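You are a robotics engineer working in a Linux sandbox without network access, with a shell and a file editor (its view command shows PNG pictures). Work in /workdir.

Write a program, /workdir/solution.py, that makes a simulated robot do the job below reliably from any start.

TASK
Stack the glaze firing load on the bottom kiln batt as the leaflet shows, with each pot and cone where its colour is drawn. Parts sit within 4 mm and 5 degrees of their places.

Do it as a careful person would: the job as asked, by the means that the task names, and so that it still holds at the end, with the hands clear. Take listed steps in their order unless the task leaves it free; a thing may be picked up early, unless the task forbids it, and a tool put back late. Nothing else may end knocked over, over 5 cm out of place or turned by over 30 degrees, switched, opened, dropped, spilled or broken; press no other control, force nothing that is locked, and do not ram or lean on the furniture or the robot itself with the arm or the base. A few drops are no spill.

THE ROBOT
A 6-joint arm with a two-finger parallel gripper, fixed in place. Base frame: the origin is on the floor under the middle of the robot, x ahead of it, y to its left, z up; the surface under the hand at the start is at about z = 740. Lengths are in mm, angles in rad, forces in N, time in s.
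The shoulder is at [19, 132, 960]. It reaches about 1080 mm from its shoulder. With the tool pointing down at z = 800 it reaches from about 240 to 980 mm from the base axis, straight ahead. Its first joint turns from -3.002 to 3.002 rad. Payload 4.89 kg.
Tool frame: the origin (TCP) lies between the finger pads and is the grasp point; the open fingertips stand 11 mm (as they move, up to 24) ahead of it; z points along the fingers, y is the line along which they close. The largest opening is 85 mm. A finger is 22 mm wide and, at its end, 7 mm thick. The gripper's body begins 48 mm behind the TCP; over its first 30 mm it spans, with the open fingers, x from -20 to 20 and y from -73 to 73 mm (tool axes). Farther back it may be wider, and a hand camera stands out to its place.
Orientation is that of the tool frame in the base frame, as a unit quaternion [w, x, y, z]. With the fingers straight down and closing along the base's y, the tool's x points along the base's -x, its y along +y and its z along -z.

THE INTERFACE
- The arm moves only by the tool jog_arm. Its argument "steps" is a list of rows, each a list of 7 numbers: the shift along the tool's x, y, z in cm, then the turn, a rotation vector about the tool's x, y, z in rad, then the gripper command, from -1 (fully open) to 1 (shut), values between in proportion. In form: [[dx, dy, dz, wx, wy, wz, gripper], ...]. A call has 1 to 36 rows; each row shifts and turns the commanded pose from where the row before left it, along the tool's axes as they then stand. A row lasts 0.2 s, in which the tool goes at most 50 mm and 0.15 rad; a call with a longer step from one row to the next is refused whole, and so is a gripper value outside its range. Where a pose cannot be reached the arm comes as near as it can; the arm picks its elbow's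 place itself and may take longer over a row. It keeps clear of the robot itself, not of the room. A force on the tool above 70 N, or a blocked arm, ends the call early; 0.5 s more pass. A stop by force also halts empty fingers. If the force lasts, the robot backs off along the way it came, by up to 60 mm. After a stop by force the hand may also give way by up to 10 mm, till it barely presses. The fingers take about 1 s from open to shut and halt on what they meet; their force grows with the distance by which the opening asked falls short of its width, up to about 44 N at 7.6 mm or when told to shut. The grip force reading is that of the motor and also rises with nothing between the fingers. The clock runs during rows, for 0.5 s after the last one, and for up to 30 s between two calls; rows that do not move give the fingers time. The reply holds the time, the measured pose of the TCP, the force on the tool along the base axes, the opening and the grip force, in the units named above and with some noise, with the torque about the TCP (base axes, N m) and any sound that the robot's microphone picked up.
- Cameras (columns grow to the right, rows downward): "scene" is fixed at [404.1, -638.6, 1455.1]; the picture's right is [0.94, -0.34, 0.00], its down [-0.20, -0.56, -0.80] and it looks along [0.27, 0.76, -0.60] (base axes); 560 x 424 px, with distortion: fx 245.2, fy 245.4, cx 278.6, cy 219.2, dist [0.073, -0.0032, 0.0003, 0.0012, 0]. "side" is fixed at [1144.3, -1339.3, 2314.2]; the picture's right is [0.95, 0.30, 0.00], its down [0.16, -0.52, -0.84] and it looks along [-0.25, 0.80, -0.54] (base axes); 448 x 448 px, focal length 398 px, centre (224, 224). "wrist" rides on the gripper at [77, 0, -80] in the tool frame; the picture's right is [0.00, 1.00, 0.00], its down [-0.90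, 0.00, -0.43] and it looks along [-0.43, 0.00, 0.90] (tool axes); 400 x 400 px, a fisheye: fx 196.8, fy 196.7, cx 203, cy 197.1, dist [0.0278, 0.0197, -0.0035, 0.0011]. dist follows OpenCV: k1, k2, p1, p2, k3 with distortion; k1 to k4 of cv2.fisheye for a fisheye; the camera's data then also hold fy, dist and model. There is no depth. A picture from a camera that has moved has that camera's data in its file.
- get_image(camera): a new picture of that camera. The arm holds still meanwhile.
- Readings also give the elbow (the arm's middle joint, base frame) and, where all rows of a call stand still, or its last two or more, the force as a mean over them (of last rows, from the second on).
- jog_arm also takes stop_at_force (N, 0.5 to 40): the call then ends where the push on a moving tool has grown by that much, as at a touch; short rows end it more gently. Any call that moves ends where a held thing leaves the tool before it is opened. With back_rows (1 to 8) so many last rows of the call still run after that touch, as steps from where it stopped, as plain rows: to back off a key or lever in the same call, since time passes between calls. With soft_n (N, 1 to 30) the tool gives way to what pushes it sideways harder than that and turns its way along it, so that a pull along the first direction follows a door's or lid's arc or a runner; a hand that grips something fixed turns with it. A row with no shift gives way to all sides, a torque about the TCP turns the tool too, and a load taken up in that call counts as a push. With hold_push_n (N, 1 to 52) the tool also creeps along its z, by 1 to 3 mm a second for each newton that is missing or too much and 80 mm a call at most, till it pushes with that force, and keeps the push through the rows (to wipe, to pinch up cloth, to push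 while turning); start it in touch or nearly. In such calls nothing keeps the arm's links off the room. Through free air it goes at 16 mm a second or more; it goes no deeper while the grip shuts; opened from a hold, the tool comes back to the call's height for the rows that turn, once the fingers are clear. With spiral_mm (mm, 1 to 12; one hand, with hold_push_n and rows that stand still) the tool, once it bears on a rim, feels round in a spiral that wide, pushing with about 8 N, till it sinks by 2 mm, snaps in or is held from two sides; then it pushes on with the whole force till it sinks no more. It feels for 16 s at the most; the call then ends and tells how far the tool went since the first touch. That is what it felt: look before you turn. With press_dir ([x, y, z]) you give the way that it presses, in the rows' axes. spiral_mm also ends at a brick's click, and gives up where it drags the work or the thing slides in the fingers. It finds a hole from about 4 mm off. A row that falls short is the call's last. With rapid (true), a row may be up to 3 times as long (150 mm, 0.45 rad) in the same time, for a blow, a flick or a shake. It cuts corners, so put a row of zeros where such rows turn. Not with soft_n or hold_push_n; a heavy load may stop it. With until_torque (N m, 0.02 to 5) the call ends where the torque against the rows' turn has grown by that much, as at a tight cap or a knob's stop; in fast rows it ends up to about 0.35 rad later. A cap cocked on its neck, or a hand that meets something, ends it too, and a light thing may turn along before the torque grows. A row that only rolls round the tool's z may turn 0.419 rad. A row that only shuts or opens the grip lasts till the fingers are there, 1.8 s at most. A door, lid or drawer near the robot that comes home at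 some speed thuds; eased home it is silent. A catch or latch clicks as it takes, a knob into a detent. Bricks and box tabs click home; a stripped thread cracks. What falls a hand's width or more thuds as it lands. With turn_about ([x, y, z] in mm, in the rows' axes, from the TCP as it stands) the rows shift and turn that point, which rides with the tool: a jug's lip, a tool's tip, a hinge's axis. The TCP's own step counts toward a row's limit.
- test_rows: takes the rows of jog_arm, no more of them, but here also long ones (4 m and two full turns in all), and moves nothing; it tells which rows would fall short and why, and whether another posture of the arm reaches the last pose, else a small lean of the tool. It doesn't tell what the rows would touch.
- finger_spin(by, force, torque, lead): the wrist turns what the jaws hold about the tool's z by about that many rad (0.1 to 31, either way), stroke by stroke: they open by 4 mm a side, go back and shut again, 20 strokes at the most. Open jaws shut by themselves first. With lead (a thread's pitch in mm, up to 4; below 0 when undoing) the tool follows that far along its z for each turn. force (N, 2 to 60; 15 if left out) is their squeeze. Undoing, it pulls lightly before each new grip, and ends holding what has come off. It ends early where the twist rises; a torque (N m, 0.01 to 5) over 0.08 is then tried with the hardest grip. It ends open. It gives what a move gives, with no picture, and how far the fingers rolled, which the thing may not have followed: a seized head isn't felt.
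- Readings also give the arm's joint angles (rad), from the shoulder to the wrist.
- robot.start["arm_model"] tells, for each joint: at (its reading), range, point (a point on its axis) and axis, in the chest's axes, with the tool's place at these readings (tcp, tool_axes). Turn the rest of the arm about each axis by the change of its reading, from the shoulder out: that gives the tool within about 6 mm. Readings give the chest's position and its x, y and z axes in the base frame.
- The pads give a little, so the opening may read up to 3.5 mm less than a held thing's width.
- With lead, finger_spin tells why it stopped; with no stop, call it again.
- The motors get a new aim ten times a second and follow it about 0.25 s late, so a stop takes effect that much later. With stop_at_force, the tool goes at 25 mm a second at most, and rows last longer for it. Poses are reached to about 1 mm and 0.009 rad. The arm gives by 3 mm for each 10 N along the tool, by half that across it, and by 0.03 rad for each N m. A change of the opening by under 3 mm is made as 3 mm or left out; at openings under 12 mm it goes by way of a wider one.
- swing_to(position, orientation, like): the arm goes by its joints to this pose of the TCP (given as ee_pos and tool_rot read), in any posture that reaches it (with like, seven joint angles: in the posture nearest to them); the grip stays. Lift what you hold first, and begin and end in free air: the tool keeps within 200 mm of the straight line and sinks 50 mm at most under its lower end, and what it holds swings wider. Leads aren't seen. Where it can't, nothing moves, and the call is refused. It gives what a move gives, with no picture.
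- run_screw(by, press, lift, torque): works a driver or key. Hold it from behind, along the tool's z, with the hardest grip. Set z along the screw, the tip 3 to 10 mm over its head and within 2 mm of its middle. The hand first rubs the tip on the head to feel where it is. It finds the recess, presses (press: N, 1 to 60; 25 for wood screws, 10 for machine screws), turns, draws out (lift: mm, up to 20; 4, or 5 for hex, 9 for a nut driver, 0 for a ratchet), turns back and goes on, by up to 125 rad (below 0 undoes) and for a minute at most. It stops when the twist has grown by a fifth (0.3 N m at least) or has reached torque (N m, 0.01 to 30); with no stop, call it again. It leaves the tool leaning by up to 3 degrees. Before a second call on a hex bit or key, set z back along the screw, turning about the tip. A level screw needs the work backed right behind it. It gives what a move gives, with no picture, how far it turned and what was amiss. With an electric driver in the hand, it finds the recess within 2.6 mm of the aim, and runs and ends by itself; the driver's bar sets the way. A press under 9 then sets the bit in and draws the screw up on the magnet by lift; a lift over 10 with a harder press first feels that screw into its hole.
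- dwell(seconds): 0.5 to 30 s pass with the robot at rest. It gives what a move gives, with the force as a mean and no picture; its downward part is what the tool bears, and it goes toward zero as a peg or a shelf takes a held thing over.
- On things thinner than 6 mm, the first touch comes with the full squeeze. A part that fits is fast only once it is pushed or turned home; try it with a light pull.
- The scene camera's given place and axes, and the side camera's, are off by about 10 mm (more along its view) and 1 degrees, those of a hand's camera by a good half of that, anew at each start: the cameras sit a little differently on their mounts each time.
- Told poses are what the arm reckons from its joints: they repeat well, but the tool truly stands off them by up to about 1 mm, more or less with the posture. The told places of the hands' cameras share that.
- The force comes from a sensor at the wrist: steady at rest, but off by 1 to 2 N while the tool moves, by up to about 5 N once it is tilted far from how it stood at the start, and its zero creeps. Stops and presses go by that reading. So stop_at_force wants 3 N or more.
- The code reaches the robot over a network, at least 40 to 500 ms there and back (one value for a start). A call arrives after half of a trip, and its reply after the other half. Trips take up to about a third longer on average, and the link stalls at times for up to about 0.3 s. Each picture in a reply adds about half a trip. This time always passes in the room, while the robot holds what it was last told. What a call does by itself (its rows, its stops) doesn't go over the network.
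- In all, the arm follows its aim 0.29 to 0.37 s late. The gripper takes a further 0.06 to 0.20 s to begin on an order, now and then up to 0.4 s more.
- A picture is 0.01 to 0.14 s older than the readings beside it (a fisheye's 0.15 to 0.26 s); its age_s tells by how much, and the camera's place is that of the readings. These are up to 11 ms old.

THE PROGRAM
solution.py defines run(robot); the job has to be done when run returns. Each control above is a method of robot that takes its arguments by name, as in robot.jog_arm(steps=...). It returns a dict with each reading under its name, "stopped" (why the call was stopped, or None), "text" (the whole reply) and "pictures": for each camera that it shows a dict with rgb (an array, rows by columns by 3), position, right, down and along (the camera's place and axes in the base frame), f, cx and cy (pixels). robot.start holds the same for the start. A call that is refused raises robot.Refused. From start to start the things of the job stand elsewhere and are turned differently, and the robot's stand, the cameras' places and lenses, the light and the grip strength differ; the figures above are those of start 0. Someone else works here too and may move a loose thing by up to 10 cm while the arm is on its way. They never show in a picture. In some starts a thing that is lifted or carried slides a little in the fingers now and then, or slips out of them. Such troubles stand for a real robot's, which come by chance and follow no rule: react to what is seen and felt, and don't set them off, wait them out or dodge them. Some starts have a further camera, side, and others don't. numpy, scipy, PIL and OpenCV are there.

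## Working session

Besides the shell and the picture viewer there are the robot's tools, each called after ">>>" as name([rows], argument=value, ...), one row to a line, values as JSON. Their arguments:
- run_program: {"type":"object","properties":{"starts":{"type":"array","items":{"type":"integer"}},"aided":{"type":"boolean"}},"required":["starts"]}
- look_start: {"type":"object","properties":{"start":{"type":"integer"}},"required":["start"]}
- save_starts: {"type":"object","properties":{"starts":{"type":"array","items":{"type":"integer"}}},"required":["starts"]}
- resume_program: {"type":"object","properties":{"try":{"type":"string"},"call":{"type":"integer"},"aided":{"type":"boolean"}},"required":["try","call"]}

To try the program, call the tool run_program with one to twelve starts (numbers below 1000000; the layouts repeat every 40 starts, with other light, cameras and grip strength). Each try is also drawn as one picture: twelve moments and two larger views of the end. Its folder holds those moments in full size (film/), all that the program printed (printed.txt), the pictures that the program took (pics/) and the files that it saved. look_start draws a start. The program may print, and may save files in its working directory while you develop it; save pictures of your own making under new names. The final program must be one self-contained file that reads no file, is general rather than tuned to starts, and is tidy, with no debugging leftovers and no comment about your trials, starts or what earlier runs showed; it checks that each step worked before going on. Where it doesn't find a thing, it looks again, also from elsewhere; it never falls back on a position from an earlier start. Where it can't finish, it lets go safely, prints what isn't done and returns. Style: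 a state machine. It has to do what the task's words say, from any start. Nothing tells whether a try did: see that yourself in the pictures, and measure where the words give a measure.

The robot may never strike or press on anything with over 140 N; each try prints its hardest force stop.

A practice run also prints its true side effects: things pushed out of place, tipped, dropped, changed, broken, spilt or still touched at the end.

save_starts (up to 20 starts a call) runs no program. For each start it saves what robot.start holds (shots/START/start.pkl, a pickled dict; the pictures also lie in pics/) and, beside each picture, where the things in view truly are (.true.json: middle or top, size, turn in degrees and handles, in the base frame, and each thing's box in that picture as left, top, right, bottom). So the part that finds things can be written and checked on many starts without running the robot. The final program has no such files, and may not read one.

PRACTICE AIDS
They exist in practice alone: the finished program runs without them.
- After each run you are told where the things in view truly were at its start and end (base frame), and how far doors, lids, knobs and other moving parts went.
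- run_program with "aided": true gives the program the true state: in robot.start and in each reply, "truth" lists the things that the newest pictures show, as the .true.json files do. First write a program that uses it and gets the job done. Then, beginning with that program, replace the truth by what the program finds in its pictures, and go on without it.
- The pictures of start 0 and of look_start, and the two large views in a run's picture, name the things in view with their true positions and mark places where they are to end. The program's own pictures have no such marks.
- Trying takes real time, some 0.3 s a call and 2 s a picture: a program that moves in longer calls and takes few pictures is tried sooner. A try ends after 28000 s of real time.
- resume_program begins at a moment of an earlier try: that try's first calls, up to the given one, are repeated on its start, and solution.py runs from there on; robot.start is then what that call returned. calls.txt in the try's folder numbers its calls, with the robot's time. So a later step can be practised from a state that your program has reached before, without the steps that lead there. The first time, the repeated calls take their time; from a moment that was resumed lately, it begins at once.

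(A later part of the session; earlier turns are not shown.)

```bash
cd /workdir && cat src/k_job.py
```

```text
from j_bench import *
# ---------------------------------------------------------------- the job

OVERVIEW_HEIGHT, OVERVIEW_REACH = 1130.0, 640.0
OVERVIEW_TURNS = np.radians([(-15, 90), (20, 90), (55, 90), (40, -90), (5, -90), (-25, -90)])
SURVEY_AIMS = [(-440, -150), (-420, -290), (-280, -290), (-290, -150), (-140, -290),
               (140, -290), (280, -290), (290, -150), (420, -290), (440, -150)]
HOVER, SQUEEZE, TOUCH, PUSH = 70.0, 7.0, 4.0, 10.0
PROBES = np.vstack([np.zeros((2, 3)), ring(1.1, 0, count=6), ring(2.1, 0, count=10)])
MOST_TROUBLES, MOST_SURVEYS, MOST_INSPECTIONS = 30, 7, 4


class State(Enum):
    OVERVIEW, CALIBRATE, READ, SURVEY, CHOOSE, LOCATE, PICK, NUDGE, CARRY, PLACE, RELEASE, CHECK = range(12)
    INSPECT, SEEK, RECOVER, PUT_BACK, FINISH, END = range(12, 18)


class Move:
    """A part's way to its place or, without one, to a spot where it is put aside."""

    def __init__(self, part, place, grip, tool, goal):
        self.part, self.place, self.grip, self.tool, self.goal = part, place, grip, tool, goal
        self.hold, self.slides, self.short = grip.hold, 0, bool(place) and stands_near(part, goal)

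    @property
    def sinks(self):
        return self.place.sinks if self.place else 0.0


class Job:
    """The state machine. Each state is a method that returns the next state."""

    def __init__(self, robot):
        self.arm, self.bench, self.move = Arm(robot), None, None
        self.views, self.shunned = [], []
        self.troubles, self.surveys, self.stuck = 0, 0, 0
        self.step, self.inspections = None, []
        self.amiss, self.just_searched = None, False

    def run(self):
        state = State.OVERVIEW
        while state is not State.END:
            note("==", state.name)  #dev
            try:
                state = getattr(self, state.name.lower())()
            except Trouble as trouble:
                print(f"{state.name.lower()}: {trouble}")
                self.troubles += 1
                if state is State.FINISH:
                    state = State.END
                else:
                    state = State.RECOVER if self.troubles < MOST_TROUBLES + 4 else State.FINISH

    # ---- helpers

    @property
    def held(self):
        return self.move.part if self.move and self.move.part.held else None

    @property
    def grip_holds(self):
        return self.arm.width > self.arm.opening + 2.0

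    def check_grip(self):
        if not self.grip_holds:
            raise Trouble(f"the {self.move.part.kind.name} has left the fingers")

    def travel(self, goal, opening=None):
        """Go to a pose by a clear way; the fingers may change their opening meanwhile."""
        arm, held = self.arm, self.held
        route = find_route(arm.tool, goal, Room(self.bench.obstacles(held)), max(arm.width, opening or 0),
                           held and (held.shape, self.move.hold))
        if route is None:
            raise Trouble("there is no clear way")
        arm.opening = opening or arm.opening
        arm.follow(route)

    def look_at(self, point, distance, seen_from=(), facing=None):
        """A view of a point, or None if there is no place to look from."""
        pose = find_vantage(self.arm, point, distance, self.bench.obstacles(), seen_from, facing)
        if pose is None:
            return None
        self.travel(pose, 85)
        return self.arm.look()

    def look_round(self, point, distance, count):
        views = []
        for _ in range(count):
            views += filter(None, [self.look_at(point, distance, [view.place.p for view in views])])
        if not views:
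            raise Trouble("there is no place to look from")
        return views

    def sight_base(self, view):
        """Bring the goal up to date with where its base stands."""
        move, bench = self.move, self.bench
        if move.place:
            if not bench.track(bench.only(move.place.base), [view]):
                self.amiss = move.goal.p
                raise Trouble(f"the {move.place.base.name} isn't where it was")
            move.goal = bench.goal(move.place)

    def sight_load(self):
        """Look where the held part sits in the fingers. Returns whether it has kept its place there."""
        move, view = self.move, self.arm.look()
        self.check_grip()
        part, expected = move.part, view.tool @ move.hold
        seen = find_in_hand(part, view, move.hold)
        note("in hand", seen.give is FIRM, view.tool.to_local(seen.centre) - move.hold.to_world(part.shape.middle), (view.tool.R.T @ rotvec(seen.pose.R @ expected.R.T))[1] * 57.3, seen.support, seen.seen, self.arm.width)  #dev
        part.pose, move.hold = seen.pose, view.tool.inv() @ seen.pose
        self.sight_base(view)
        snap(view, [part] + ([self.bench.only(move.place.base)] if move.place else []), self.bench.things())  #dev
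        shift, swing = apart(expected, seen.pose)
        return shift < 5 and swing < 0.08

    def setting(self):
        """The tool pose that sets the held part at its goal."""
        move = self.move
        return stood_at(move.part.kind, self.arm.tool @ move.hold, move.goal) @ move.hold.inv()

    def offset(self):
        """From the goal to where the held part is."""
        return (self.arm.tool @ self.move.hold).p - self.move.goal.p

    # ---- getting to know the bench

    def overview(self):
        arm = self.arm
        arm.line(arm.tool.shifted(max(0.0, OVERVIEW_HEIGHT - arm.tool.p[2]) * UP), 1.0, 0)
        for azimuth, turn in OVERVIEW_TURNS + 0.15 * self.troubles:
            spot = (ARM_FOOT + OVERVIEW_REACH * heading(azimuth))[:2]
            arm.follow(swing(arm.tool, Pose(tool_rotation(azimuth + turn), [*spot, OVERVIEW_HEIGHT])))
            self.views.append(arm.look())
        plates = find_plates(self.views, arm.camera)
        if plates is None:
            raise Trouble("the batt and the shelf weren't found")
        arm.camera.calibrated = True
        for view in self.views:
            view.forget()
        leaflet = find_leaflet(self.views, plates)
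        if leaflet is None:
            raise Trouble("the leaflet wasn't found")
        self.bench = Bench(plates, leaflet)
        note("plates", plates[0].pose, plates[1].pose, leaflet.pose, plates[0].support, plates[1].support, leaflet.support)  #dev
        return State.CALIBRATE

    def calibrate(self):
        plates, camera = self.bench.plates(), self.arm.camera
        self.views += self.look_round(plates[0].centre, 200, 4)
        fit(plates, self.views, (4, 3, 2), others=[self.bench.leaflet], camera=camera)
        for plate in plates:
            reseat(plate, nearest_views(self.views, plate.centre, 5))
        fit(plates, self.views, (3, 2, 1.5, 1.5), others=[self.bench.leaflet], camera=camera)
        fit([self.bench.leaflet], self.views)
        camera.cast = colour_cast(plates, self.views)
        for view in self.views:
            view.forget()
        note("plates", plates[0].pose, plates[1].pose, self.bench.leaflet.pose, plates[0].support, plates[1].support, self.arm.camera.error * [1, 1, 1, 57, 57, 57], camera.cast)  #dev
        return State.READ

    def read_spots(self, spots, half_width, seen_from):
        """The colours at spots of the leaflet, in a close view of their own."""
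        leaflet = self.bench.leaflet
        for _ in range(2):
            view = self.look_at(leaflet.pose.to_world((*np.mean(spots, 0), 0)), 200, seen_from, leaflet.pose.R[:, 2])
            if view:
                seen_from.append(view.place.p)
                page = Body(LEAFLET, leaflet.pose, NEARLY)
                fit([page], [view])
                snap(view, [page], [])  #dev
                colours = drawn_colours(view, page, spots, half_width)
                if colours is not None and page.support > 0.3:
                    return colours
        raise Trouble("the leaflet can't be seen well")

    def read(self):
        lower_eyes, upper_eyes = [], []
        for _ in range(3):
            lower = self.read_spots(DRAWN_LOWER_POTS, 3.0, lower_eyes)
            upper = self.read_spots(DRAWN_UPPER_POTS + DRAWN_CONES, 0.7, upper_eyes)
            pots, cones = name_pots(np.vstack([lower, upper[:2]]), self.arm.camera.cast), name_cones(upper[2:])
            note("read", pots, cones, upper[2:])  #dev
            if pots and cones:
                self.bench.places = places_for(pots, cones)
                return State.SURVEY
        raise Trouble("the leaflet's colours aren't plain")

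    def survey(self):
        """Look over the whole bench; each time from a little elsewhere."""
        bench, views, first = self.bench, [], not self.bench.fixtures
        aside = (0, 130, -40, 60)[self.surveys % 4]
        self.surveys += 1
        for x, y in SURVEY_AIMS:
            point = bench.area.to_world((x + np.sign(x) * max(aside, 0), y + aside, BOARD_Z))
            views += filter(None, [self.look_at(point, 270, [view.place.p for view in views[-2:]])])
        frame, size = bench.area @ flat_pose(0, -180, 0), (1200, 720)
        if first:
            views, self.views = views + self.views, []
            fit(bench.plates(), views, others=[bench.leaflet], camera=self.arm.camera)
            note("camera", self.arm.camera.error * [1, 1, 1, 57, 57, 57], *[p.pose for p in bench.plates()])  #dev
            bench.boards = find_boards(views, frame, size, bench.things())
            bench.fixtures = [Body(BATTENS, bench.only(SHELVES).pose)]
            note("boards", *[(b.pose, b.support) for b in bench.boards])  #dev
        else:
            frame, size = bench.area @ flat_pose(0, -50, 0), (1400, 1000)
        bench.scan(views, frame, size)
        if first:
            bench.add_rack()
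        return State.CHOOSE

    def seek(self):
        """Look closely round the spot where something is amiss; over the whole bench if that doesn't clear it up."""
        bench = self.bench
        point = np.array([*self.amiss[:2], max(bench.floors(self.amiss, 0)) + 15])
        self.troubles += 1
        views = self.look_round(point, 250, 3)
        if any(plate.kind is BATTS and plate.beside(point) < 70 for plate in bench.plates()):
            bench.review(views)
        bench.scan(views, flat_pose(*point[:2], 0), (380, 380))
        self.amiss, self.just_searched = None, True
        return State.SURVEY if bench.lacking() and self.surveys < 4 else State.CHOOSE

    # ---- moving one part

    def choose(self):
        bench, self.move = self.bench, None
        places = bench.open_places()
        pairs = [(place, part) for place in places for part in bench.loose() if place.takes(part)]
        for place, part in pairs:
            if part.give is STANDING and sits_at(part, bench.goal(place), CLOSE_SHIFT):
                bench.fill(place, part)
                return State.CHOOSE
        if self.troubles > MOST_TROUBLES or self.stuck > 3:
            return State.FINISH
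        if (places and not pairs) or not any(plate.kind is BATTS for plate in bench.plates()):
            return State.SURVEY if self.surveys < MOST_SURVEYS else State.FINISH
        before, self.step = self.step, places[0].step if places else DONE
        if self.step in (SHELF_STEP, DONE) and self.step != before and self.inspections.count(self.step) < MOST_INSPECTIONS:
            return State.INSPECT
        if not places:
            return State.FINISH
        pairs.sort(key=lambda pair: self.urgency(*pair))
        blockers = [bench.blockers(part, bench.goal(place)) for place, part in pairs]
        self.move = (self.direct_move([pair for pair, others in zip(pairs, blockers) if not others])
                     or (self.move_aside(blockers[0][0]) if blockers[0] else self.move_aside(*pairs[0][::-1])))
        self.stuck = 0 if self.move else self.stuck + 1
        if not self.move:
            self.amiss = pairs[0][1].centre
            raise Trouble(f"there is no grip for {pairs[0][0]}")
        return State.LOCATE

    def urgency(self, place, part):
        """Parts that lie on the batt come first, then upright ones, and of those the nearest."""
        on_batt = self.bench.only(BATTS).beside(part.centre) < 0
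        return not on_batt, part.pose.tilt > 0.7, np.linalg.norm(part.pose.p - self.bench.goal(place).p)

    def direct_move(self, pairs):
        """An easy move of one of the parts to its place, else the least hard one, else None."""
        bench, best = self.bench, (np.inf, None)
        for place, part in pairs:
            cost, *plan = plan_move(part, [(0.0, bench.goal(place))], grips_for(part.kind), bench.obstacles(part),
                                    self.shunned)
            note("plan", place, part.pose, cost, plan[0] and (*plan[0].sort[0][1:], *plan[0].sort[1:], joints_for(plan[1])))  #dev
            best = min(best, (cost, (part, place, *plan)), key=cost_of)
            if cost < 5:
                break
        return best[1] and Move(*best[1])

    def move_aside(self, part, place=None):
        """A move that gets a part out of the way, or to a spot from which it can go to its place. Else None."""
        others, grips = self.bench.obstacles(part), grips_for(part.kind)
        goals = [(plan_move(part.copy(pose), [(0.0, self.bench.goal(place))], grips, others)[0] if place else 0.0, pose)
                 for pose in self.bench.resting_poses(part)]
        goals = [(min(cost, 20.0), pose) for cost, pose in goals]
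        cost, *plan = plan_move(part, goals, grips + rough_grips_for(part.kind), others, self.shunned)
        note("plan aside", part.kind.name, cost, plan[0] and (*plan[0].sort[0][1:], *plan[0].sort[1:], plan[0].rough, plan[0].opening, joints_for(plan[1]), plan[2]))  #dev
        return Move(part, None, *plan) if cost < np.inf else None

    def locate(self):
        """From above the part, see that it and its neighbours are still there, and aim exactly."""
        move, bench = self.move, self.bench
        part, hover = move.part, move.tool.shifted(HOVER * UP)
        self.amiss = part.centre
        self.travel(hover, 85 if Room(bench.obstacles()).tightness(hover, 85) < 2 else move.grip.opening)
        view = self.arm.look()
        seen = settle(part.copy(give=standing_give(part)), [view], bench.things(part))
        found = seen.support > 0.35 and np.linalg.norm(seen.centre - part.centre) < 5
        shares = [colour_inside(other, [view], bench.things(other)) for other in bench.loose()
                  if np.linalg.norm(other.centre - part.centre) < 170]
        moved = any(len(share) > 25 and np.mean(share) < 0.15 for share in shares)
        note("locate", seen.centre - part.centre, seen.support, seen.match, seen.seen, [np.mean(s) for s in shares if len(s) > 25])  #dev
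        snap(view, [seen], bench.things(part))  #dev
        if (moved or not found) and not (self.just_searched and seen.support > 0.2):
            return State.SEEK
        if found:
            pose = stood_at(part.kind, part.pose, seen.pose)
            move.tool, part.pose = pose @ part.pose.inv() @ move.tool, pose
        if move.short:
            self.sight_base(view)
        self.just_searched = False
        return State.PICK

    def pick(self):
        move, arm = self.move, self.arm
        part, grip, arm.opening = move.part, move.grip, move.grip.opening
        self.shunned.append(grip)
        arm.line(move.tool.shifted((HOVER - 10) * UP), still=1)
        arm.feel([move.tool.shifted((HOVER - 20) * UP), move.tool], 6.0)
        if arm.tool.p[2] > move.tool.p[2] + 3:
            raise Trouble(f"the hand didn't get down to the {part.kind.name}")
        arm.set_opening(grip.width - SQUEEZE)
        note("gripped", move.tool.inv() @ arm.tool, arm.force, arm.width, arm.grip_force)  #dev
        if part.kind is CONES and not grip.rough:
            self.square_up()
        if not self.grip_holds:
            self.bench.empty_spots.append(part.centre)
        if not self.grip_holds or arm.width > (grip.opening - 4 if grip.rough else grip.width + 2.5):
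            raise Trouble(f"the fingers shut to {arm.width:.0f} mm on the {part.kind.name}")
        move.hold = grip.hold.shifted(arm.tool.to_local(move.tool.p) * [1, 0, 1])
        if move.short:
            self.shunned.pop()
            return State.NUDGE
        if arm.feel([arm.tool.shifted(20 * UP)], 20.0) and self.grip_holds:
            arm.feel([move.tool], TOUCH)
            raise Trouble(f"the {part.kind.name} is caught")
        part.held, self.amiss = True, None
        self.shunned.pop()
        self.check_grip()
        arm.line(arm.tool.shifted((HOVER - 20) * UP), still=0)
        return State.CARRY

    def square_up(self):
        """A cone that is caught by two edges reads too wide; turn the fingers till a pad lies flat on it."""
        move, arm, way = self.move, self.arm, 1
        for _ in range(4):
            width, pose = arm.width, move.part.pose
            twist = np.pi / 6 - np.arccos(min(width / CONE_SIDE, 1))
            if twist < 0.045 or width > CONE_SIDE + 1:
                return
            move.part.pose = pose @ flat_pose(0, 0, 0, way * twist)
            move.tool = move.part.pose @ pose.inv() @ move.tool
            arm.set_opening(move.grip.width + 7)
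            arm.feel([move.tool], 6.0)
            arm.set_opening(move.grip.width - SQUEEZE)
            note("squared", way * twist * 57.3, arm.width)  #dev
            way = way if arm.width < width else -way

    def nudge(self):
        """Slide a part that stands close to its place into it, with what it bears."""
        for _ in range(3):
            tool = self.setting().shifted(0.5 * UP)
            if np.linalg.norm(self.offset()[:2]) < 0.45 and apart(self.arm.tool, tool)[1] < 0.012:
                break
            self.arm.feel([tool], TOUCH, 20)
        note("nudged", self.offset())  #dev
        return State.RELEASE

    def carry(self):
        move = self.move
        _, tool = best_setting(move.part.kind, move.goal, move.grip, Room(self.bench.obstacles(move.part), 2.0),
                               move.hold, self.arm.joints[5])
        if tool is None:
            raise Trouble(f"the {move.part.kind.name} can't be set down in this grip")
        self.check_grip()
        self.travel(tool.shifted((move.sinks + (60 if move.grip.slant else 32)) * UP))
        self.check_grip()
        return State.PLACE

    def place(self):
        move, arm = self.move, self.arm
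        if not (move.grip.slant or self.sight_load()) and move.slides < 3:
            move.slides += 1
            return State.CARRY
        if move.sinks > 7:
            self.insert()
            return State.RELEASE
        tool = self.setting()
        arm.feel([tool.shifted(rise * UP) for rise in (move.sinks + 18, move.sinks + 6, -6)], TOUCH, 10)
        note("touch", bool(arm.stopped), self.offset(), arm.force)  #dev
        self.check_grip()
        if self.offset()[2] > 2.5 and move.slides < 2:
            move.slides += 1
            arm.line(arm.tool.shifted(12 * UP))
            return State.PLACE
        if self.offset()[2] > 10 and not move.grip.slant:
            raise Trouble(f"the {move.part.kind.name} met something on its way down")
        return State.RELEASE

    def release(self):
        move, arm = self.move, self.arm
        pose = arm.tool @ move.hold
        arm.set_opening(move.grip.opening if move.grip.rough else move.grip.width + LET_GO)
        self.bench.shift(move.part, pose.shifted((move.goal.p[2] - pose.p[2]) * UP))
        move.part.held, self.amiss = False, move.part.centre
        arm.line(arm.tool.shifted(HOVER * UP))
        return State.CHECK

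    def insert(self):
        """Lower the part into or over its seat; where it meets the rim, look again and probe round the spot."""
        move, arm = self.move, self.arm
        for index, probe in enumerate(PROBES):
            if index < 2 or index % 6 == 2:
                arm.line(self.setting().shifted((move.sinks + 6) * UP))
                self.sight_load()
                if apart(arm.tool, self.setting())[1] > 0.012:
                    arm.line(self.setting().shifted((move.sinks + 6) * UP), still=1)
            for _ in range(3):
                shift = probe + (move.sinks + 3) * UP - self.offset()
                if np.linalg.norm(shift[:2]) < 0.45:
                    break
                arm.jog([arm.tool.shifted(max(shift[2], 0) * UP), arm.tool.shifted(shift)], 1)
            arm.feel([arm.tool.shifted(-(self.offset()[2] + 5) * UP)], TOUCH if move.part.kind is CONES else PUSH, 30)
            note("probe", index, bool(arm.stopped), self.offset(), arm.force)  #dev
            self.check_grip()
            if self.offset()[2] < 0.42 * move.sinks:
                return
            arm.jog([arm.tool.shifted(max(2.0, move.sinks + 3 - self.offset()[2]) * UP)])
        raise Trouble(f"the {move.part.kind.name} doesn't go home")

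    def check(self):
        """See that the part that was let go stands where it should."""
        move, bench = self.move, self.bench
        part, view = move.part, self.arm.look()
        self.sight_base(view)
        seen = settle(part.copy(stood_at(part.kind, part.pose, move.goal), STANDING), [view], bench.things(part))
        note("check", move.goal.inv() @ seen.pose, seen.support, seen.seen)  #dev
        snap(view, [seen], bench.things(part))  #dev
        if seen.support < 0.35:
            return State.SEEK
        part.pose, part.give, self.amiss = seen.pose, STANDING if seen.pose.tilt < 0.1 else LOOSE, None
        if move.place:
            move.place.tries += 1
            if sits_at(part, move.goal, move.place.tolerance):
                bench.fill(move.place, part)
                return State.CHOOSE
        self.troubles += 1 if move.place else 0.5
        return State.CHOOSE

    def inspect(self):
        """Look the load over, before the shelf hides its lower level and at the end."""
        self.inspections.append(self.step)
        self.amiss = self.bench.only(BATTS).centre + (20 if self.step == SHELF_STEP else 95) * UP
        if not self.bench.review(self.look_round(self.amiss, 220, 3)):
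            return State.SEEK
        self.amiss = None
        return State.CHOOSE

    # ---- when things go wrong, and the end

    def recover(self):
        """Get the hand free and clear, then look at what is amiss."""
        arm, move, held = self.arm, self.move, self.held
        if not (self.bench and self.bench.places):
            return State.FINISH if self.troubles > 3 else State.READ if self.bench else State.OVERVIEW
        if held and self.grip_holds:
            arm.line(arm.tool.shifted(20 * UP), still=0)
            if move.place:
                self.shunned.append(move.grip)
                held.pose, self.step = arm.tool @ move.hold, None
                room = Room(self.bench.obstacles(held))
                for goal in self.bench.resting_poses(held):
                    if best_setting(held.kind, goal, move.grip, room, move.hold)[1] is not None:
                        move.place, move.goal = None, goal
                        return State.CARRY
            return State.PUT_BACK
        if held:
            self.amiss = arm.tool.p
            self.bench.forget(held)
        self.move = None
        if move:
            arm.set_opening(max(arm.opening, move.grip.opening))
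            arm.line(arm.tool.shifted(np.clip(move.tool.p[2] + HOVER - arm.tool.p[2], 25, HOVER) * UP), still=0)
        return State.CHOOSE if self.amiss is None else State.SEEK

    def put_back(self):
        """Set the held part down where it came from."""
        arm, move = self.arm, self.move
        self.travel(move.tool.shifted(40 * UP))
        arm.feel([move.tool.shifted(-3 * UP)], TOUCH, 15)
        move.part.pose = arm.tool @ move.hold
        arm.set_opening(move.grip.opening)
        move.part.held, self.amiss = False, move.part.centre
        arm.line(arm.tool.shifted(HOVER * UP), still=0)
        return State.SEEK

    def finish(self):
        """Say what isn't done, let go of what may still be held, and take the hand clear."""
        arm, places = self.arm, self.bench.places if self.bench else []
        for place in places:
            if not place.part:
                print("Not done:", place)
        if not places:
            print("Not done: nothing was stacked.")
        if self.held:
            arm.feel([Pose(arm.tool.R, [*arm.tool.p[:2], TABLE_Z])], TOUCH)
            arm.set_opening(self.move.grip.opening)
        arm.line(raised(arm.tool, OVERVIEW_HEIGHT - 80) or arm.tool, 1.0)
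        if places and all(place.part for place in places):
            print("The load is stacked.")
        return State.END


def run(robot):
    Job(robot).run()
```

>>> run_program(starts=[21,26,9,13,3,15,36,5], aided=true)

```text
start 21: the program crashed; ended at 773 s after 312 calls; force stops 0; side effects: none; picture: runs/012_start21/film.png
truly, at the start (base frame, mm): bottom kiln batt middle [806.0, 135.0, 750.0], turned 180.0 degrees; kiln prop middle [558.0, -215.0, 776.0], turned -131.0 degrees; round setter middle [917.0, -244.0, 754.0], turned -127.0 degrees; kiln prop middle [474.0, -96.0, 776.0], turned 156.0 degrees; round setter middle [924.0, -141.0, 754.0], turned -76.0 degrees; kiln prop middle [655.0, 227.0, 776.0], turned -143.0 degrees; round setter middle [809.0, -2.0, 752.0], turned 8.0 degrees; blue thumb pot middle [728.0, -24.0, 771.0], turned -6.0 degrees; yellow thumb pot middle [729.0, -224.0, 771.0], turned 88.0 degrees; teal thumb pot middle [810.0, -226.0, 771.0], turned 88.0 degrees; pink thumb pot middle [842.0, -137.0, 771.0], turned 156.0 degrees; green thumb pot middle [729.0, -144.0, 771.0], turned -126.0 degrees; perforated shelf middle [724.0, 421.0, 773.0], turned 100.0 degrees; cone holder middle [938.0, 509.0, 757.0], turned -76.0 degrees; red firing cone middle [828.0, 501.0, 779.0], turned 100.0 degrees; white firing cone middle [850.0, 383.0, 779.0], turned 100.0 degrees
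truly, at the end (base frame, mm): bottom kiln batt middle [806.0, 135.0, 750.0], turned 180.0 degrees; round setter middle [806.0, 171.0, 757.0], turned -98.0 degrees; kiln prop middle [805.0, 77.0, 788.0], turned -168.0 degrees; round setter middle [745.0, 104.0, 757.0], turned -63.0 degrees; kiln prop middle [718.0, 194.0, 788.0], turned -144.0 degrees; round setter middle [866.0, 103.0, 757.0], turned 8.0 degrees; blue thumb pot middle [866.0, 103.0, 779.0], turned -1.0 degrees; yellow thumb pot middle [807.0, 170.0, 779.0], turned 118.0 degrees; teal thumb pot middle [746.0, 103.0, 779.0], turned 117.0 degrees; pink thumb pot middle [871.0, 99.0, 848.0], turned 174.0 degrees; green thumb pot middle [739.0, 99.0, 848.0], turned -101.0 degrees; perforated shelf middle [805.0, 135.0, 822.0], turned 180.0 degrees; cone holder middle [805.0, 182.0, 834.0], turned 180.0 degrees; red firing cone middle [842.0, 181.0, 860.0], turned 61.0 degrees; white firing cone middle [806.0, 181.0, 860.0], turned 59.0 degrees; grey firing cone middle [767.0, 181.0, 860.0], turned -61.0 degrees
pick: the fingers shut to 21 mm on the holder
The load is stacked.
Traceback (most recent call last):
  File "solution.py", line 2292, in run
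    pickle.dump((robot.start, _LOG, _SN), open("log.pkl", "wb")); pickle.dump(_STATES, open("states.pkl", "wb"))
                                                                  ~~~~~~~~~~~^^^^^^^^^^^^^^^^^^^^^^^^^^^^^^^^^^^
_pickle.PicklingError: Can't pickle <class '<run_path>.Way'>: import of module '<run_path>' failed

start 26: the program crashed; ended at 1025 s after 387 calls; force stops 0; side effects: none; picture: runs/012_start26/film.png
truly, at the start (base frame, mm): bottom kiln batt middle [870.0, 76.0, 750.0], turned 160.0 degrees; kiln prop middle [551.0, -340.0, 776.0], turned -35.0 degrees; round setter middle [992.0, -333.0, 754.0], turned -77.0 degrees; kiln prop middle [730.0, -226.0, 785.0], turned -170.0 degrees; round setter middle [864.0, -123.0, 754.0], turned -17.0 degrees; kiln prop middle [716.0, -77.0, 776.0], turned 114.0 degrees; round setter middle [965.0, -197.0, 754.0], turned 4.0 degrees; blue thumb pot middle [796.0, -235.0, 771.0], turned 27.0 degrees; yellow thumb pot middle [801.0, -333.0, 771.0], turned 92.0 degrees; teal thumb pot middle [912.0, -316.0, 771.0], turned 44.0 degrees; pink thumb pot middle [879.0, -242.0, 771.0], turned 92.0 degrees; green thumb pot middle [780.0, -162.0, 771.0], turned 119.0 degrees; perforated shelf middle [770.0, 333.0, 773.0], turned 92.0 degrees; cone holder middle [960.0, 425.0, 757.0], turned 106.0 degrees; red firing cone middle [885.0, 398.0, 779.0], turned 92.0 degrees; white firing cone middle [890.0, 278.0, 779.0], turned 92.0 degrees
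truly, at the end (base frame, mm): bottom kiln batt middle [870.0, 76.0, 750.0], turned 160.0 degrees; kiln prop middle [972.0, 101.0, 788.0], turned 7.0 degrees; round setter middle [882.0, 108.0, 757.0], turned -17.0 degrees; kiln prop middle [806.0, 159.0, 788.0], turned -143.0 degrees; round setter middle [915.0, 25.0, 757.0], turned -5.0 degrees; kiln prop middle [850.0, 20.0, 788.0], turned 155.0 degrees; round setter middle [802.0, 65.0, 757.0], turned 22.0 degrees; blue thumb pot middle [916.0, 24.0, 779.0], turned 40.0 degrees; yellow thumb pot middle [881.0, 108.0, 779.0], turned 121.0 degrees; teal thumb pot middle [803.0, 65.0, 779.0], turned 64.0 degrees; pink thumb pot middle [920.0, 19.0, 848.0], turned 108.0 degrees; green thumb pot middle [796.0, 63.0, 848.0], turned 140.0 degrees; perforated shelf middle [870.0, 75.0, 822.0], turned 161.0 degrees; cone holder middle [992.0, 412.0, 757.0], turned 103.0 degrees; red firing cone middle [885.0, 398.0, 779.0], turned 92.0 degrees; white firing cone middle [890.0, 278.0, 779.0], turned 92.0 degrees
pick: the fingers shut to 21 mm on the holder
pick: the fingers shut to 22 mm on the holder
pick: the fingers shut to 22 mm on the holder
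Not done: step 7: terracotta holder at [0.0, -48.0] on the shelf
Not done: step 8: red cone at [-36.0, 0.0] on the holder
Not done: step 8: white cone at [0.0, 0.0] on the holder
Not done: step 8: grey cone at [36.0, 0.0] on the holder
Traceback (most recent call last):
  File "solution.py", line 2292, in run
    pickle.dump((robot.start, _LOG, _SN), open("log.pkl", "wb")); pickle.dump(_STATES, open("states.pkl", "wb"))
                                                                  ~~~~~~~~~~~^^^^^^^^^^^^^^^^^^^^^^^^^^^^^^^^^^^
_pickle.PicklingError: Can't pickle <class '<run_path>.Way'>: import of module '<run_path>' failed

start 9: the program crashed; ended at 908 s after 323 calls; force stops 0; side effects: none; picture: runs/012_start9/film.png
truly, at the start (base frame, mm): bottom kiln batt middle [850.0, 179.0, 750.0], turned 175.0 degrees; kiln prop middle [548.0, -235.0, 776.0], turned 23.0 degrees; round setter middle [942.0, -213.0, 754.0], turned 165.0 degrees; kiln prop middle [603.0, -101.0, 753.0], turned -94.0 degrees; round setter middle [892.0, -127.0, 754.0], turned 3.0 degrees; kiln prop middle [651.0, 124.0, 776.0], turned -172.0 degrees; round setter middle [945.0, 2.0, 754.0], turned 129.0 degrees; blue thumb pot middle [829.0, -14.0, 771.0], turned 142.0 degrees; yellow thumb pot middle [760.0, -228.0, 771.0], turned -164.0 degrees; teal thumb pot middle [835.0, -211.0, 771.0], turned 89.0 degrees; pink thumb pot middle [809.0, -135.0, 771.0], turned 61.0 degrees; green thumb pot middle [758.0, -34.0, 771.0], turned 89.0 degrees; perforated shelf middle [710.0, 434.0, 773.0], turned 95.0 degrees; cone holder middle [928.0, 519.0, 757.0], turned -100.0 degrees; red firing cone middle [822.0, 503.0, 779.0], turned 95.0 degrees; white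 firing cone middle [832.0, 383.0, 779.0], turned 95.0 degrees
truly, at the end (base frame, mm): bottom kiln batt middle [850.0, 179.0, 750.0], turned 175.0 degrees; kiln prop middle [845.0, 121.0, 788.0], turned 76.0 degrees; round setter middle [852.0, 214.0, 757.0], turned -165.0 degrees; kiln prop middle [943.0, 229.0, 788.0], turned -16.0 degrees; round setter middle [787.0, 153.0, 757.0], turned 26.0 degrees; kiln prop middle [767.0, 244.0, 788.0], turned -167.0 degrees; round setter middle [906.0, 141.0, 757.0], turned 137.0 degrees; blue thumb pot middle [907.0, 142.0, 779.0], turned 152.0 degrees; yellow thumb pot middle [853.0, 214.0, 779.0], turned -129.0 degrees; teal thumb pot middle [788.0, 152.0, 779.0], turned 112.0 degrees; pink thumb pot middle [912.0, 137.0, 848.0], turned 76.0 degrees; green thumb pot middle [782.0, 148.0, 848.0], turned 104.0 degrees; perforated shelf middle [850.0, 178.0, 822.0], turned 175.0 degrees; cone holder middle [852.0, 226.0, 834.0], turned -5.0 degrees; red firing cone middle [889.0, 222.0, 860.0], turned 55.0 degrees; white firing cone middle [854.0, 224.0, 860.0], turned 55.0 degrees
The load is stacked.
Traceback (most recent call last):
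  File "solution.py", line 2292, in run
    pickle.dump((robot.start, _LOG, _SN), open("log.pkl", "wb")); pickle.dump(_STATES, open("states.pkl", "wb"))
                                                                  ~~~~~~~~~~~^^^^^^^^^^^^^^^^^^^^^^^^^^^^^^^^^^^
_pickle.PicklingError: Can't pickle <class '<run_path>.Way'>: import of module '<run_path>' failed

start 13: the program crashed; ended at 813 s after 320 calls; force stops 0; side effects: none; picture: runs/012_start13/film.png
truly, at the start (base frame, mm): bottom kiln batt middle [644.0, 58.0, 750.0], turned -91.0 degrees; kiln prop middle [852.0, 462.0, 753.0], turned -82.0 degrees; round setter middle [541.0, 426.0, 754.0], turned 120.0 degrees; kiln prop middle [880.0, 295.0, 776.0], turned -10.0 degrees; round setter middle [509.0, 317.0, 754.0], turned -4.0 degrees; kiln prop middle [815.0, 15.0, 776.0], turned -3.0 degrees; round setter middle [541.0, 240.0, 754.0], turned -87.0 degrees; blue thumb pot middle [627.0, 331.0, 771.0], turned 64.0 degrees; yellow thumb pot middle [706.0, 224.0, 771.0], turned -102.0 degrees; teal thumb pot middle [611.0, 421.0, 771.0], turned -87.0 degrees; pink thumb pot middle [714.0, 355.0, 771.0], turned 95.0 degrees; green thumb pot middle [627.0, 227.0, 771.0], turned 104.0 degrees; perforated shelf middle [715.0, -214.0, 773.0], turned -88.0 degrees; cone holder middle [498.0, -95.0, 757.0], turned 67.0 degrees; red firing cone middle [600.0, -279.0, 779.0], turned -88.0 degrees; white firing cone middle [595.0, -159.0, 779.0], turned -88.0 degrees
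truly, at the end (base frame, mm): bottom kiln batt middle [644.0, 58.0, 750.0], turned -91.0 degrees; kiln prop middle [585.0, -29.0, 788.0], turned 86.0 degrees; kiln prop middle [588.0, 148.0, 788.0], turned -24.0 degrees; round setter middle [608.0, 58.0, 757.0], turned -27.0 degrees; kiln prop middle [702.0, 57.0, 788.0], turned 25.0 degrees; round setter middle [677.0, 118.0, 757.0], turned -98.0 degrees; blue thumb pot middle [678.0, 118.0, 779.0], turned 42.0 degrees; yellow thumb pot middle [609.0, 58.0, 779.0], turned -125.0 degrees; pink thumb pot middle [681.0, 123.0, 848.0], turned 79.0 degrees; green thumb pot middle [680.0, -8.0, 848.0], turned 78.0 degrees; perforated shelf middle [645.0, 58.0, 822.0], turned -91.0 degrees; cone holder middle [598.0, 58.0, 834.0], turned 89.0 degrees; red firing cone middle [597.0, 95.0, 860.0], turned -91.0 degrees; white firing cone middle [596.0, 59.0, 860.0], turned -91.0 degrees; grey firing cone middle [595.0, 23.0, 860.0], turned -91.0 degrees; leaflet middle [952.0, 33.0, 873.0], turned -87.0 degrees
The load is stacked.
Traceback (most recent call last):
  File "solution.py", line 2292, in run
    pickle.dump((robot.start, _LOG, _SN), open("log.pkl", "wb")); pickle.dump(_STATES, open("states.pkl", "wb"))
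                                                                  ~~~~~~~~~~~^^^^^^^^^^^^^^^^^^^^^^^^^^^^^^^^^^^
_pickle.PicklingError: Can't pickle <class '<run_path>.Way'>: import of module '<run_path>' failed

start 3: the program crashed; ended at 1143 s after 454 calls; force stops 0; side effects: none; picture: runs/012_start3/film.png
truly, at the start (base frame, mm): bottom kiln batt middle [765.0, 110.0, 750.0], turned 93.0 degrees; kiln prop middle [651.0, -277.0, 785.0], turned -123.0 degrees; round setter middle [942.0, -298.0, 754.0], turned 4.0 degrees; kiln prop middle [715.0, -200.0, 785.0], turned 100.0 degrees; round setter middle [896.0, -160.0, 754.0], turned 147.0 degrees; kiln prop middle [675.0, -38.0, 776.0], turned -87.0 degrees; round setter middle [899.0, -52.0, 754.0], turned 78.0 degrees; blue thumb pot middle [818.0, -67.0, 771.0], turned 71.0 degrees; yellow thumb pot middle [737.0, -277.0, 771.0], turned 41.0 degrees; teal thumb pot middle [843.0, -290.0, 771.0], turned -33.0 degrees; pink thumb pot middle [824.0, -180.0, 771.0], turned 90.0 degrees; green thumb pot middle [724.0, -116.0, 771.0], turned 133.0 degrees; perforated shelf middle [705.0, 415.0, 773.0], turned 90.0 degrees; cone holder middle [919.0, 410.0, 757.0], turned -70.0 degrees; red firing cone middle [822.0, 475.0, 779.0], turned 90.0 degrees; white firing cone middle [822.0, 355.0, 779.0], turned 90.0 degrees
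truly, at the end (base frame, mm): bottom kiln batt middle [765.0, 110.0, 750.0], turned 93.0 degrees; kiln prop middle [819.0, 202.0, 788.0], turned -87.0 degrees; round setter middle [731.0, 170.0, 757.0], turned 45.0 degrees; kiln prop middle [828.0, 26.0, 788.0], turned 116.0 degrees; kiln prop middle [708.0, 108.0, 788.0], turned -93.0 degrees; round setter middle [737.0, 50.0, 757.0], turned 80.0 degrees; teal thumb pot middle [730.0, 168.0, 779.0], turned -3.0 degrees; pink thumb pot middle [734.0, 44.0, 848.0], turned 106.0 degrees; green thumb pot middle [726.0, 175.0, 848.0], turned 154.0 degrees; perforated shelf middle [766.0, 111.0, 822.0], turned 93.0 degrees; cone holder middle [814.0, 114.0, 834.0], turned -86.0 degrees; red firing cone middle [815.0, 81.0, 860.0], turned -147.0 degrees; white firing cone middle [816.0, 114.0, 860.0], turned 93.0 degrees; grey firing cone middle [810.0, 153.0, 860.0], turned -146.0 degrees; leaflet middle [495.0, 92.0, 873.0], turned 88.0 degrees; ware board middle [790.0, -180.0, 744.0], turned 90.0 degrees
place: the cone doesn't go home
The load is stacked.
Traceback (most recent call last):
  File "solution.py", line 2292, in run
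    pickle.dump((robot.start, _LOG, _SN), open("log.pkl", "wb")); pickle.dump(_STATES, open("states.pkl", "wb"))
                                                                  ~~~~~~~~~~~^^^^^^^^^^^^^^^^^^^^^^^^^^^^^^^^^^^
_pickle.PicklingError: Can't pickle <class '<run_path>.Way'>: import of module '<run_path>' failed

start 15: the program crashed; ended at 770 s after 315 calls; force stops 0; side effects: none; picture: runs/012_start15/film.png
truly, at the start (base frame, mm): bottom kiln batt middle [910.0, 40.0, 750.0], turned 98.0 degrees; kiln prop middle [738.0, -328.0, 785.0], turned 40.0 degrees; round setter middle [990.0, -335.0, 754.0], turned -31.0 degrees; kiln prop middle [539.0, -202.0, 776.0], turned -115.0 degrees; round setter middle [1003.0, -226.0, 754.0], turned 136.0 degrees; kiln prop middle [706.0, -25.0, 776.0], turned 61.0 degrees; round setter middle [878.0, -146.0, 754.0], turned -151.0 degrees; blue thumb pot middle [899.0, -230.0, 771.0], turned -112.0 degrees; yellow thumb pot middle [960.0, -144.0, 771.0], turned 72.0 degrees; teal thumb pot middle [884.0, -333.0, 771.0], turned -151.0 degrees; pink thumb pot middle [798.0, -219.0, 771.0], turned -44.0 degrees; green thumb pot middle [777.0, -126.0, 771.0], turned 161.0 degrees; perforated shelf middle [777.0, 309.0, 773.0], turned 94.0 degrees; cone holder middle [1001.0, 314.0, 757.0], turned 79.0 degrees; red firing cone middle [890.0, 376.0, 779.0], turned 94.0 degrees; white firing cone middle [898.0, 257.0, 779.0], turned 94.0 degrees
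truly, at the end (base frame, mm): bottom kiln batt middle [910.0, 40.0, 750.0], turned 98.0 degrees; kiln prop middle [979.0, -38.0, 788.0], turned 69.0 degrees; round setter middle [869.0, 95.0, 757.0], turned 22.0 degrees; kiln prop middle [954.0, 136.0, 788.0], turned -149.0 degrees; round setter middle [945.0, 45.0, 757.0], turned -155.0 degrees; kiln prop middle [852.0, 33.0, 788.0], turned 47.0 degrees; round setter middle [887.0, -23.0, 757.0], turned -143.0 degrees; blue thumb pot middle [887.0, -23.0, 779.0], turned -97.0 degrees; yellow thumb pot middle [945.0, 46.0, 779.0], turned 78.0 degrees; teal thumb pot middle [870.0, 96.0, 779.0], turned -129.0 degrees; pink thumb pot middle [883.0, -29.0, 848.0], turned -29.0 degrees; green thumb pot middle [865.0, 102.0, 848.0], turned -178.0 degrees; perforated shelf middle [909.0, 42.0, 822.0], turned 98.0 degrees; cone holder middle [955.0, 49.0, 834.0], turned -82.0 degrees; red firing cone middle [962.0, 13.0, 860.0], turned 98.0 degrees; white firing cone middle [956.0, 49.0, 860.0], turned 98.0 degrees
The load is stacked.
Traceback (most recent call last):
  File "solution.py", line 2292, in run
    pickle.dump((robot.start, _LOG, _SN), open("log.pkl", "wb")); pickle.dump(_STATES, open("states.pkl", "wb"))
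                                                                  ~~~~~~~~~~~^^^^^^^^^^^^^^^^^^^^^^^^^^^^^^^^^^^
_pickle.PicklingError: Can't pickle <class '<run_path>.Way'>: import of module '<run_path>' failed

start 36: the program crashed; ended at 1107 s after 384 calls; force stops 0; side effects: none; picture: runs/012_start36/film.png
truly, at the start (base frame, mm): bottom kiln batt middle [776.0, 98.0, 750.0], turned -90.0 degrees; kiln prop middle [541.0, -293.0, 776.0], turned 85.0 degrees; round setter middle [985.0, -256.0, 754.0], turned 34.0 degrees; kiln prop middle [613.0, -145.0, 776.0], turned 48.0 degrees; round setter middle [955.0, -180.0, 754.0], turned 90.0 degrees; kiln prop middle [712.0, -92.0, 785.0], turned 90.0 degrees; round setter middle [970.0, -62.0, 754.0], turned 36.0 degrees; blue thumb pot middle [863.0, -72.0, 771.0], turned -82.0 degrees; yellow thumb pot middle [782.0, -195.0, 771.0], turned 129.0 degrees; teal thumb pot middle [861.0, -253.0, 771.0], turned 66.0 degrees; pink thumb pot middle [874.0, -180.0, 771.0], turned 90.0 degrees; green thumb pot middle [793.0, -92.0, 771.0], turned 90.0 degrees; perforated shelf middle [783.0, 377.0, 773.0], turned 92.0 degrees; cone holder middle [984.0, 310.0, 757.0], turned -59.0 degrees; red firing cone middle [898.0, 440.0, 779.0], turned 92.0 degrees; white firing cone middle [902.0, 320.0, 779.0], turned 92.0 degrees
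truly, at the end (base frame, mm): bottom kiln batt middle [776.0, 98.0, 750.0], turned -90.0 degrees; kiln prop middle [718.0, 185.0, 788.0], turned 128.0 degrees; round setter middle [807.0, 157.0, 757.0], turned 98.0 degrees; kiln prop middle [834.0, 97.0, 788.0], turned 89.0 degrees; round setter middle [740.0, 96.0, 757.0], turned 115.0 degrees; kiln prop middle [718.0, 9.0, 788.0], turned 93.0 degrees; round setter middle [808.0, 37.0, 757.0], turned 45.0 degrees; blue thumb pot middle [808.0, 158.0, 779.0], turned -64.0 degrees; yellow thumb pot middle [739.0, 97.0, 779.0], turned 146.0 degrees; teal thumb pot middle [807.0, 37.0, 779.0], turned 86.0 degrees; pink thumb pot middle [811.0, 163.0, 848.0], turned 107.0 degrees; green thumb pot middle [811.0, 31.0, 848.0], turned 106.0 degrees; perforated shelf middle [776.0, 97.0, 822.0], turned -90.0 degrees; cone holder middle [1024.0, 323.0, 756.0], turned -11.0 degrees; red firing cone middle [899.0, 440.0, 779.0], turned 92.0 degrees; white firing cone middle [902.0, 320.0, 779.0], turned 92.0 degrees
pick: the fingers shut to 21 mm on the holder
pick: the fingers shut to 19 mm on the holder
recover: the arm fell short of a pose
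pick: the fingers shut to 22 mm on the holder
Not done: step 7: terracotta holder at [0.0, -48.0] on the shelf
Not done: step 8: red cone at [-36.0, 0.0] on the holder
Not done: step 8: white cone at [0.0, 0.0] on the holder
Not done: step 8: grey cone at [36.0, 0.0] on the holder
Traceback (most recent call last):
  File "solution.py", line 2292, in run
    pickle.dump((robot.start, _LOG, _SN), open("log.pkl", "wb")); pickle.dump(_STATES, open("states.pkl", "wb"))
                                                                  ~~~~~~~~~~~^^^^^^^^^^^^^^^^^^^^^^^^^^^^^^^^^^^
_pickle.PicklingError: Can't pickle <class '<run_path>.Way'>: import of module '<run_path>' failed

start 5: the program crashed; ended at 749 s after 301 calls; force stops 0; side effects: none; picture: runs/012_start5/film.png
truly, at the start (base frame, mm): bottom kiln batt middle [860.0, 144.0, 750.0], turned 171.0 degrees; kiln prop middle [634.0, -293.0, 785.0], turned -172.0 degrees; round setter middle [924.0, -43.0, 751.0], turned -64.0 degrees; kiln prop middle [578.0, -130.0, 753.0], turned -94.0 degrees; round setter middle [729.0, -180.0, 754.0], turned -56.0 degrees; kiln prop middle [615.0, 8.0, 776.0], turned -165.0 degrees; round setter middle [899.0, -148.0, 754.0], turned -20.0 degrees; blue thumb pot middle [824.0, -92.0, 771.0], turned 90.0 degrees; yellow thumb pot middle [743.0, -268.0, 771.0], turned 90.0 degrees; teal thumb pot middle [824.0, -268.0, 771.0], turned 90.0 degrees; pink thumb pot middle [824.0, -180.0, 771.0], turned 90.0 degrees; green thumb pot middle [730.0, -81.0, 771.0], turned -76.0 degrees; perforated shelf middle [715.0, 409.0, 773.0], turned 83.0 degrees; cone holder middle [943.0, 454.0, 757.0], turned -163.0 degrees; red firing cone middle [839.0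, 455.0, 779.0], turned 83.0 degrees; white firing cone middle [824.0, 336.0, 779.0], turned 83.0 degrees
truly, at the end (base frame, mm): bottom kiln batt middle [860.0, 144.0, 750.0], turned 171.0 degrees; kiln prop middle [783.0, 215.0, 788.0], turned -131.0 degrees; round setter middle [914.0, 102.0, 757.0], turned -59.0 degrees; kiln prop middle [957.0, 187.0, 788.0], turned 85.0 degrees; round setter middle [866.0, 179.0, 757.0], turned -22.0 degrees; kiln prop middle [851.0, 87.0, 788.0], turned -153.0 degrees; round setter middle [796.0, 121.0, 757.0], turned 2.0 degrees; blue thumb pot middle [914.0, 102.0, 779.0], turned 104.0 degrees; yellow thumb pot middle [867.0, 179.0, 779.0], turned 128.0 degrees; teal thumb pot middle [796.0, 121.0, 779.0], turned 117.0 degrees; pink thumb pot middle [920.0, 98.0, 848.0], turned 106.0 degrees; green thumb pot middle [790.0, 117.0, 848.0], turned -59.0 degrees; perforated shelf middle [861.0, 143.0, 822.0], turned 171.0 degrees; cone holder middle [869.0, 190.0, 834.0], turned 171.0 degrees; red firing cone middle [905.0, 183.0, 860.0], turned 49.0 degrees; white firing cone middle [870.0, 188.0, 860.0], turned 51.0 degrees
The load is stacked.
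Traceback (most recent call last):
  File "solution.py", line 2292, in run
    pickle.dump((robot.start, _LOG, _SN), open("log.pkl", "wb")); pickle.dump(_STATES, open("states.pkl", "wb"))
                                                                  ~~~~~~~~~~~^^^^^^^^^^^^^^^^^^^^^^^^^^^^^^^^^^^
_pickle.PicklingError: Can't pickle <class '<run_path>.Way'>: import of module '<run_path>' failed
```

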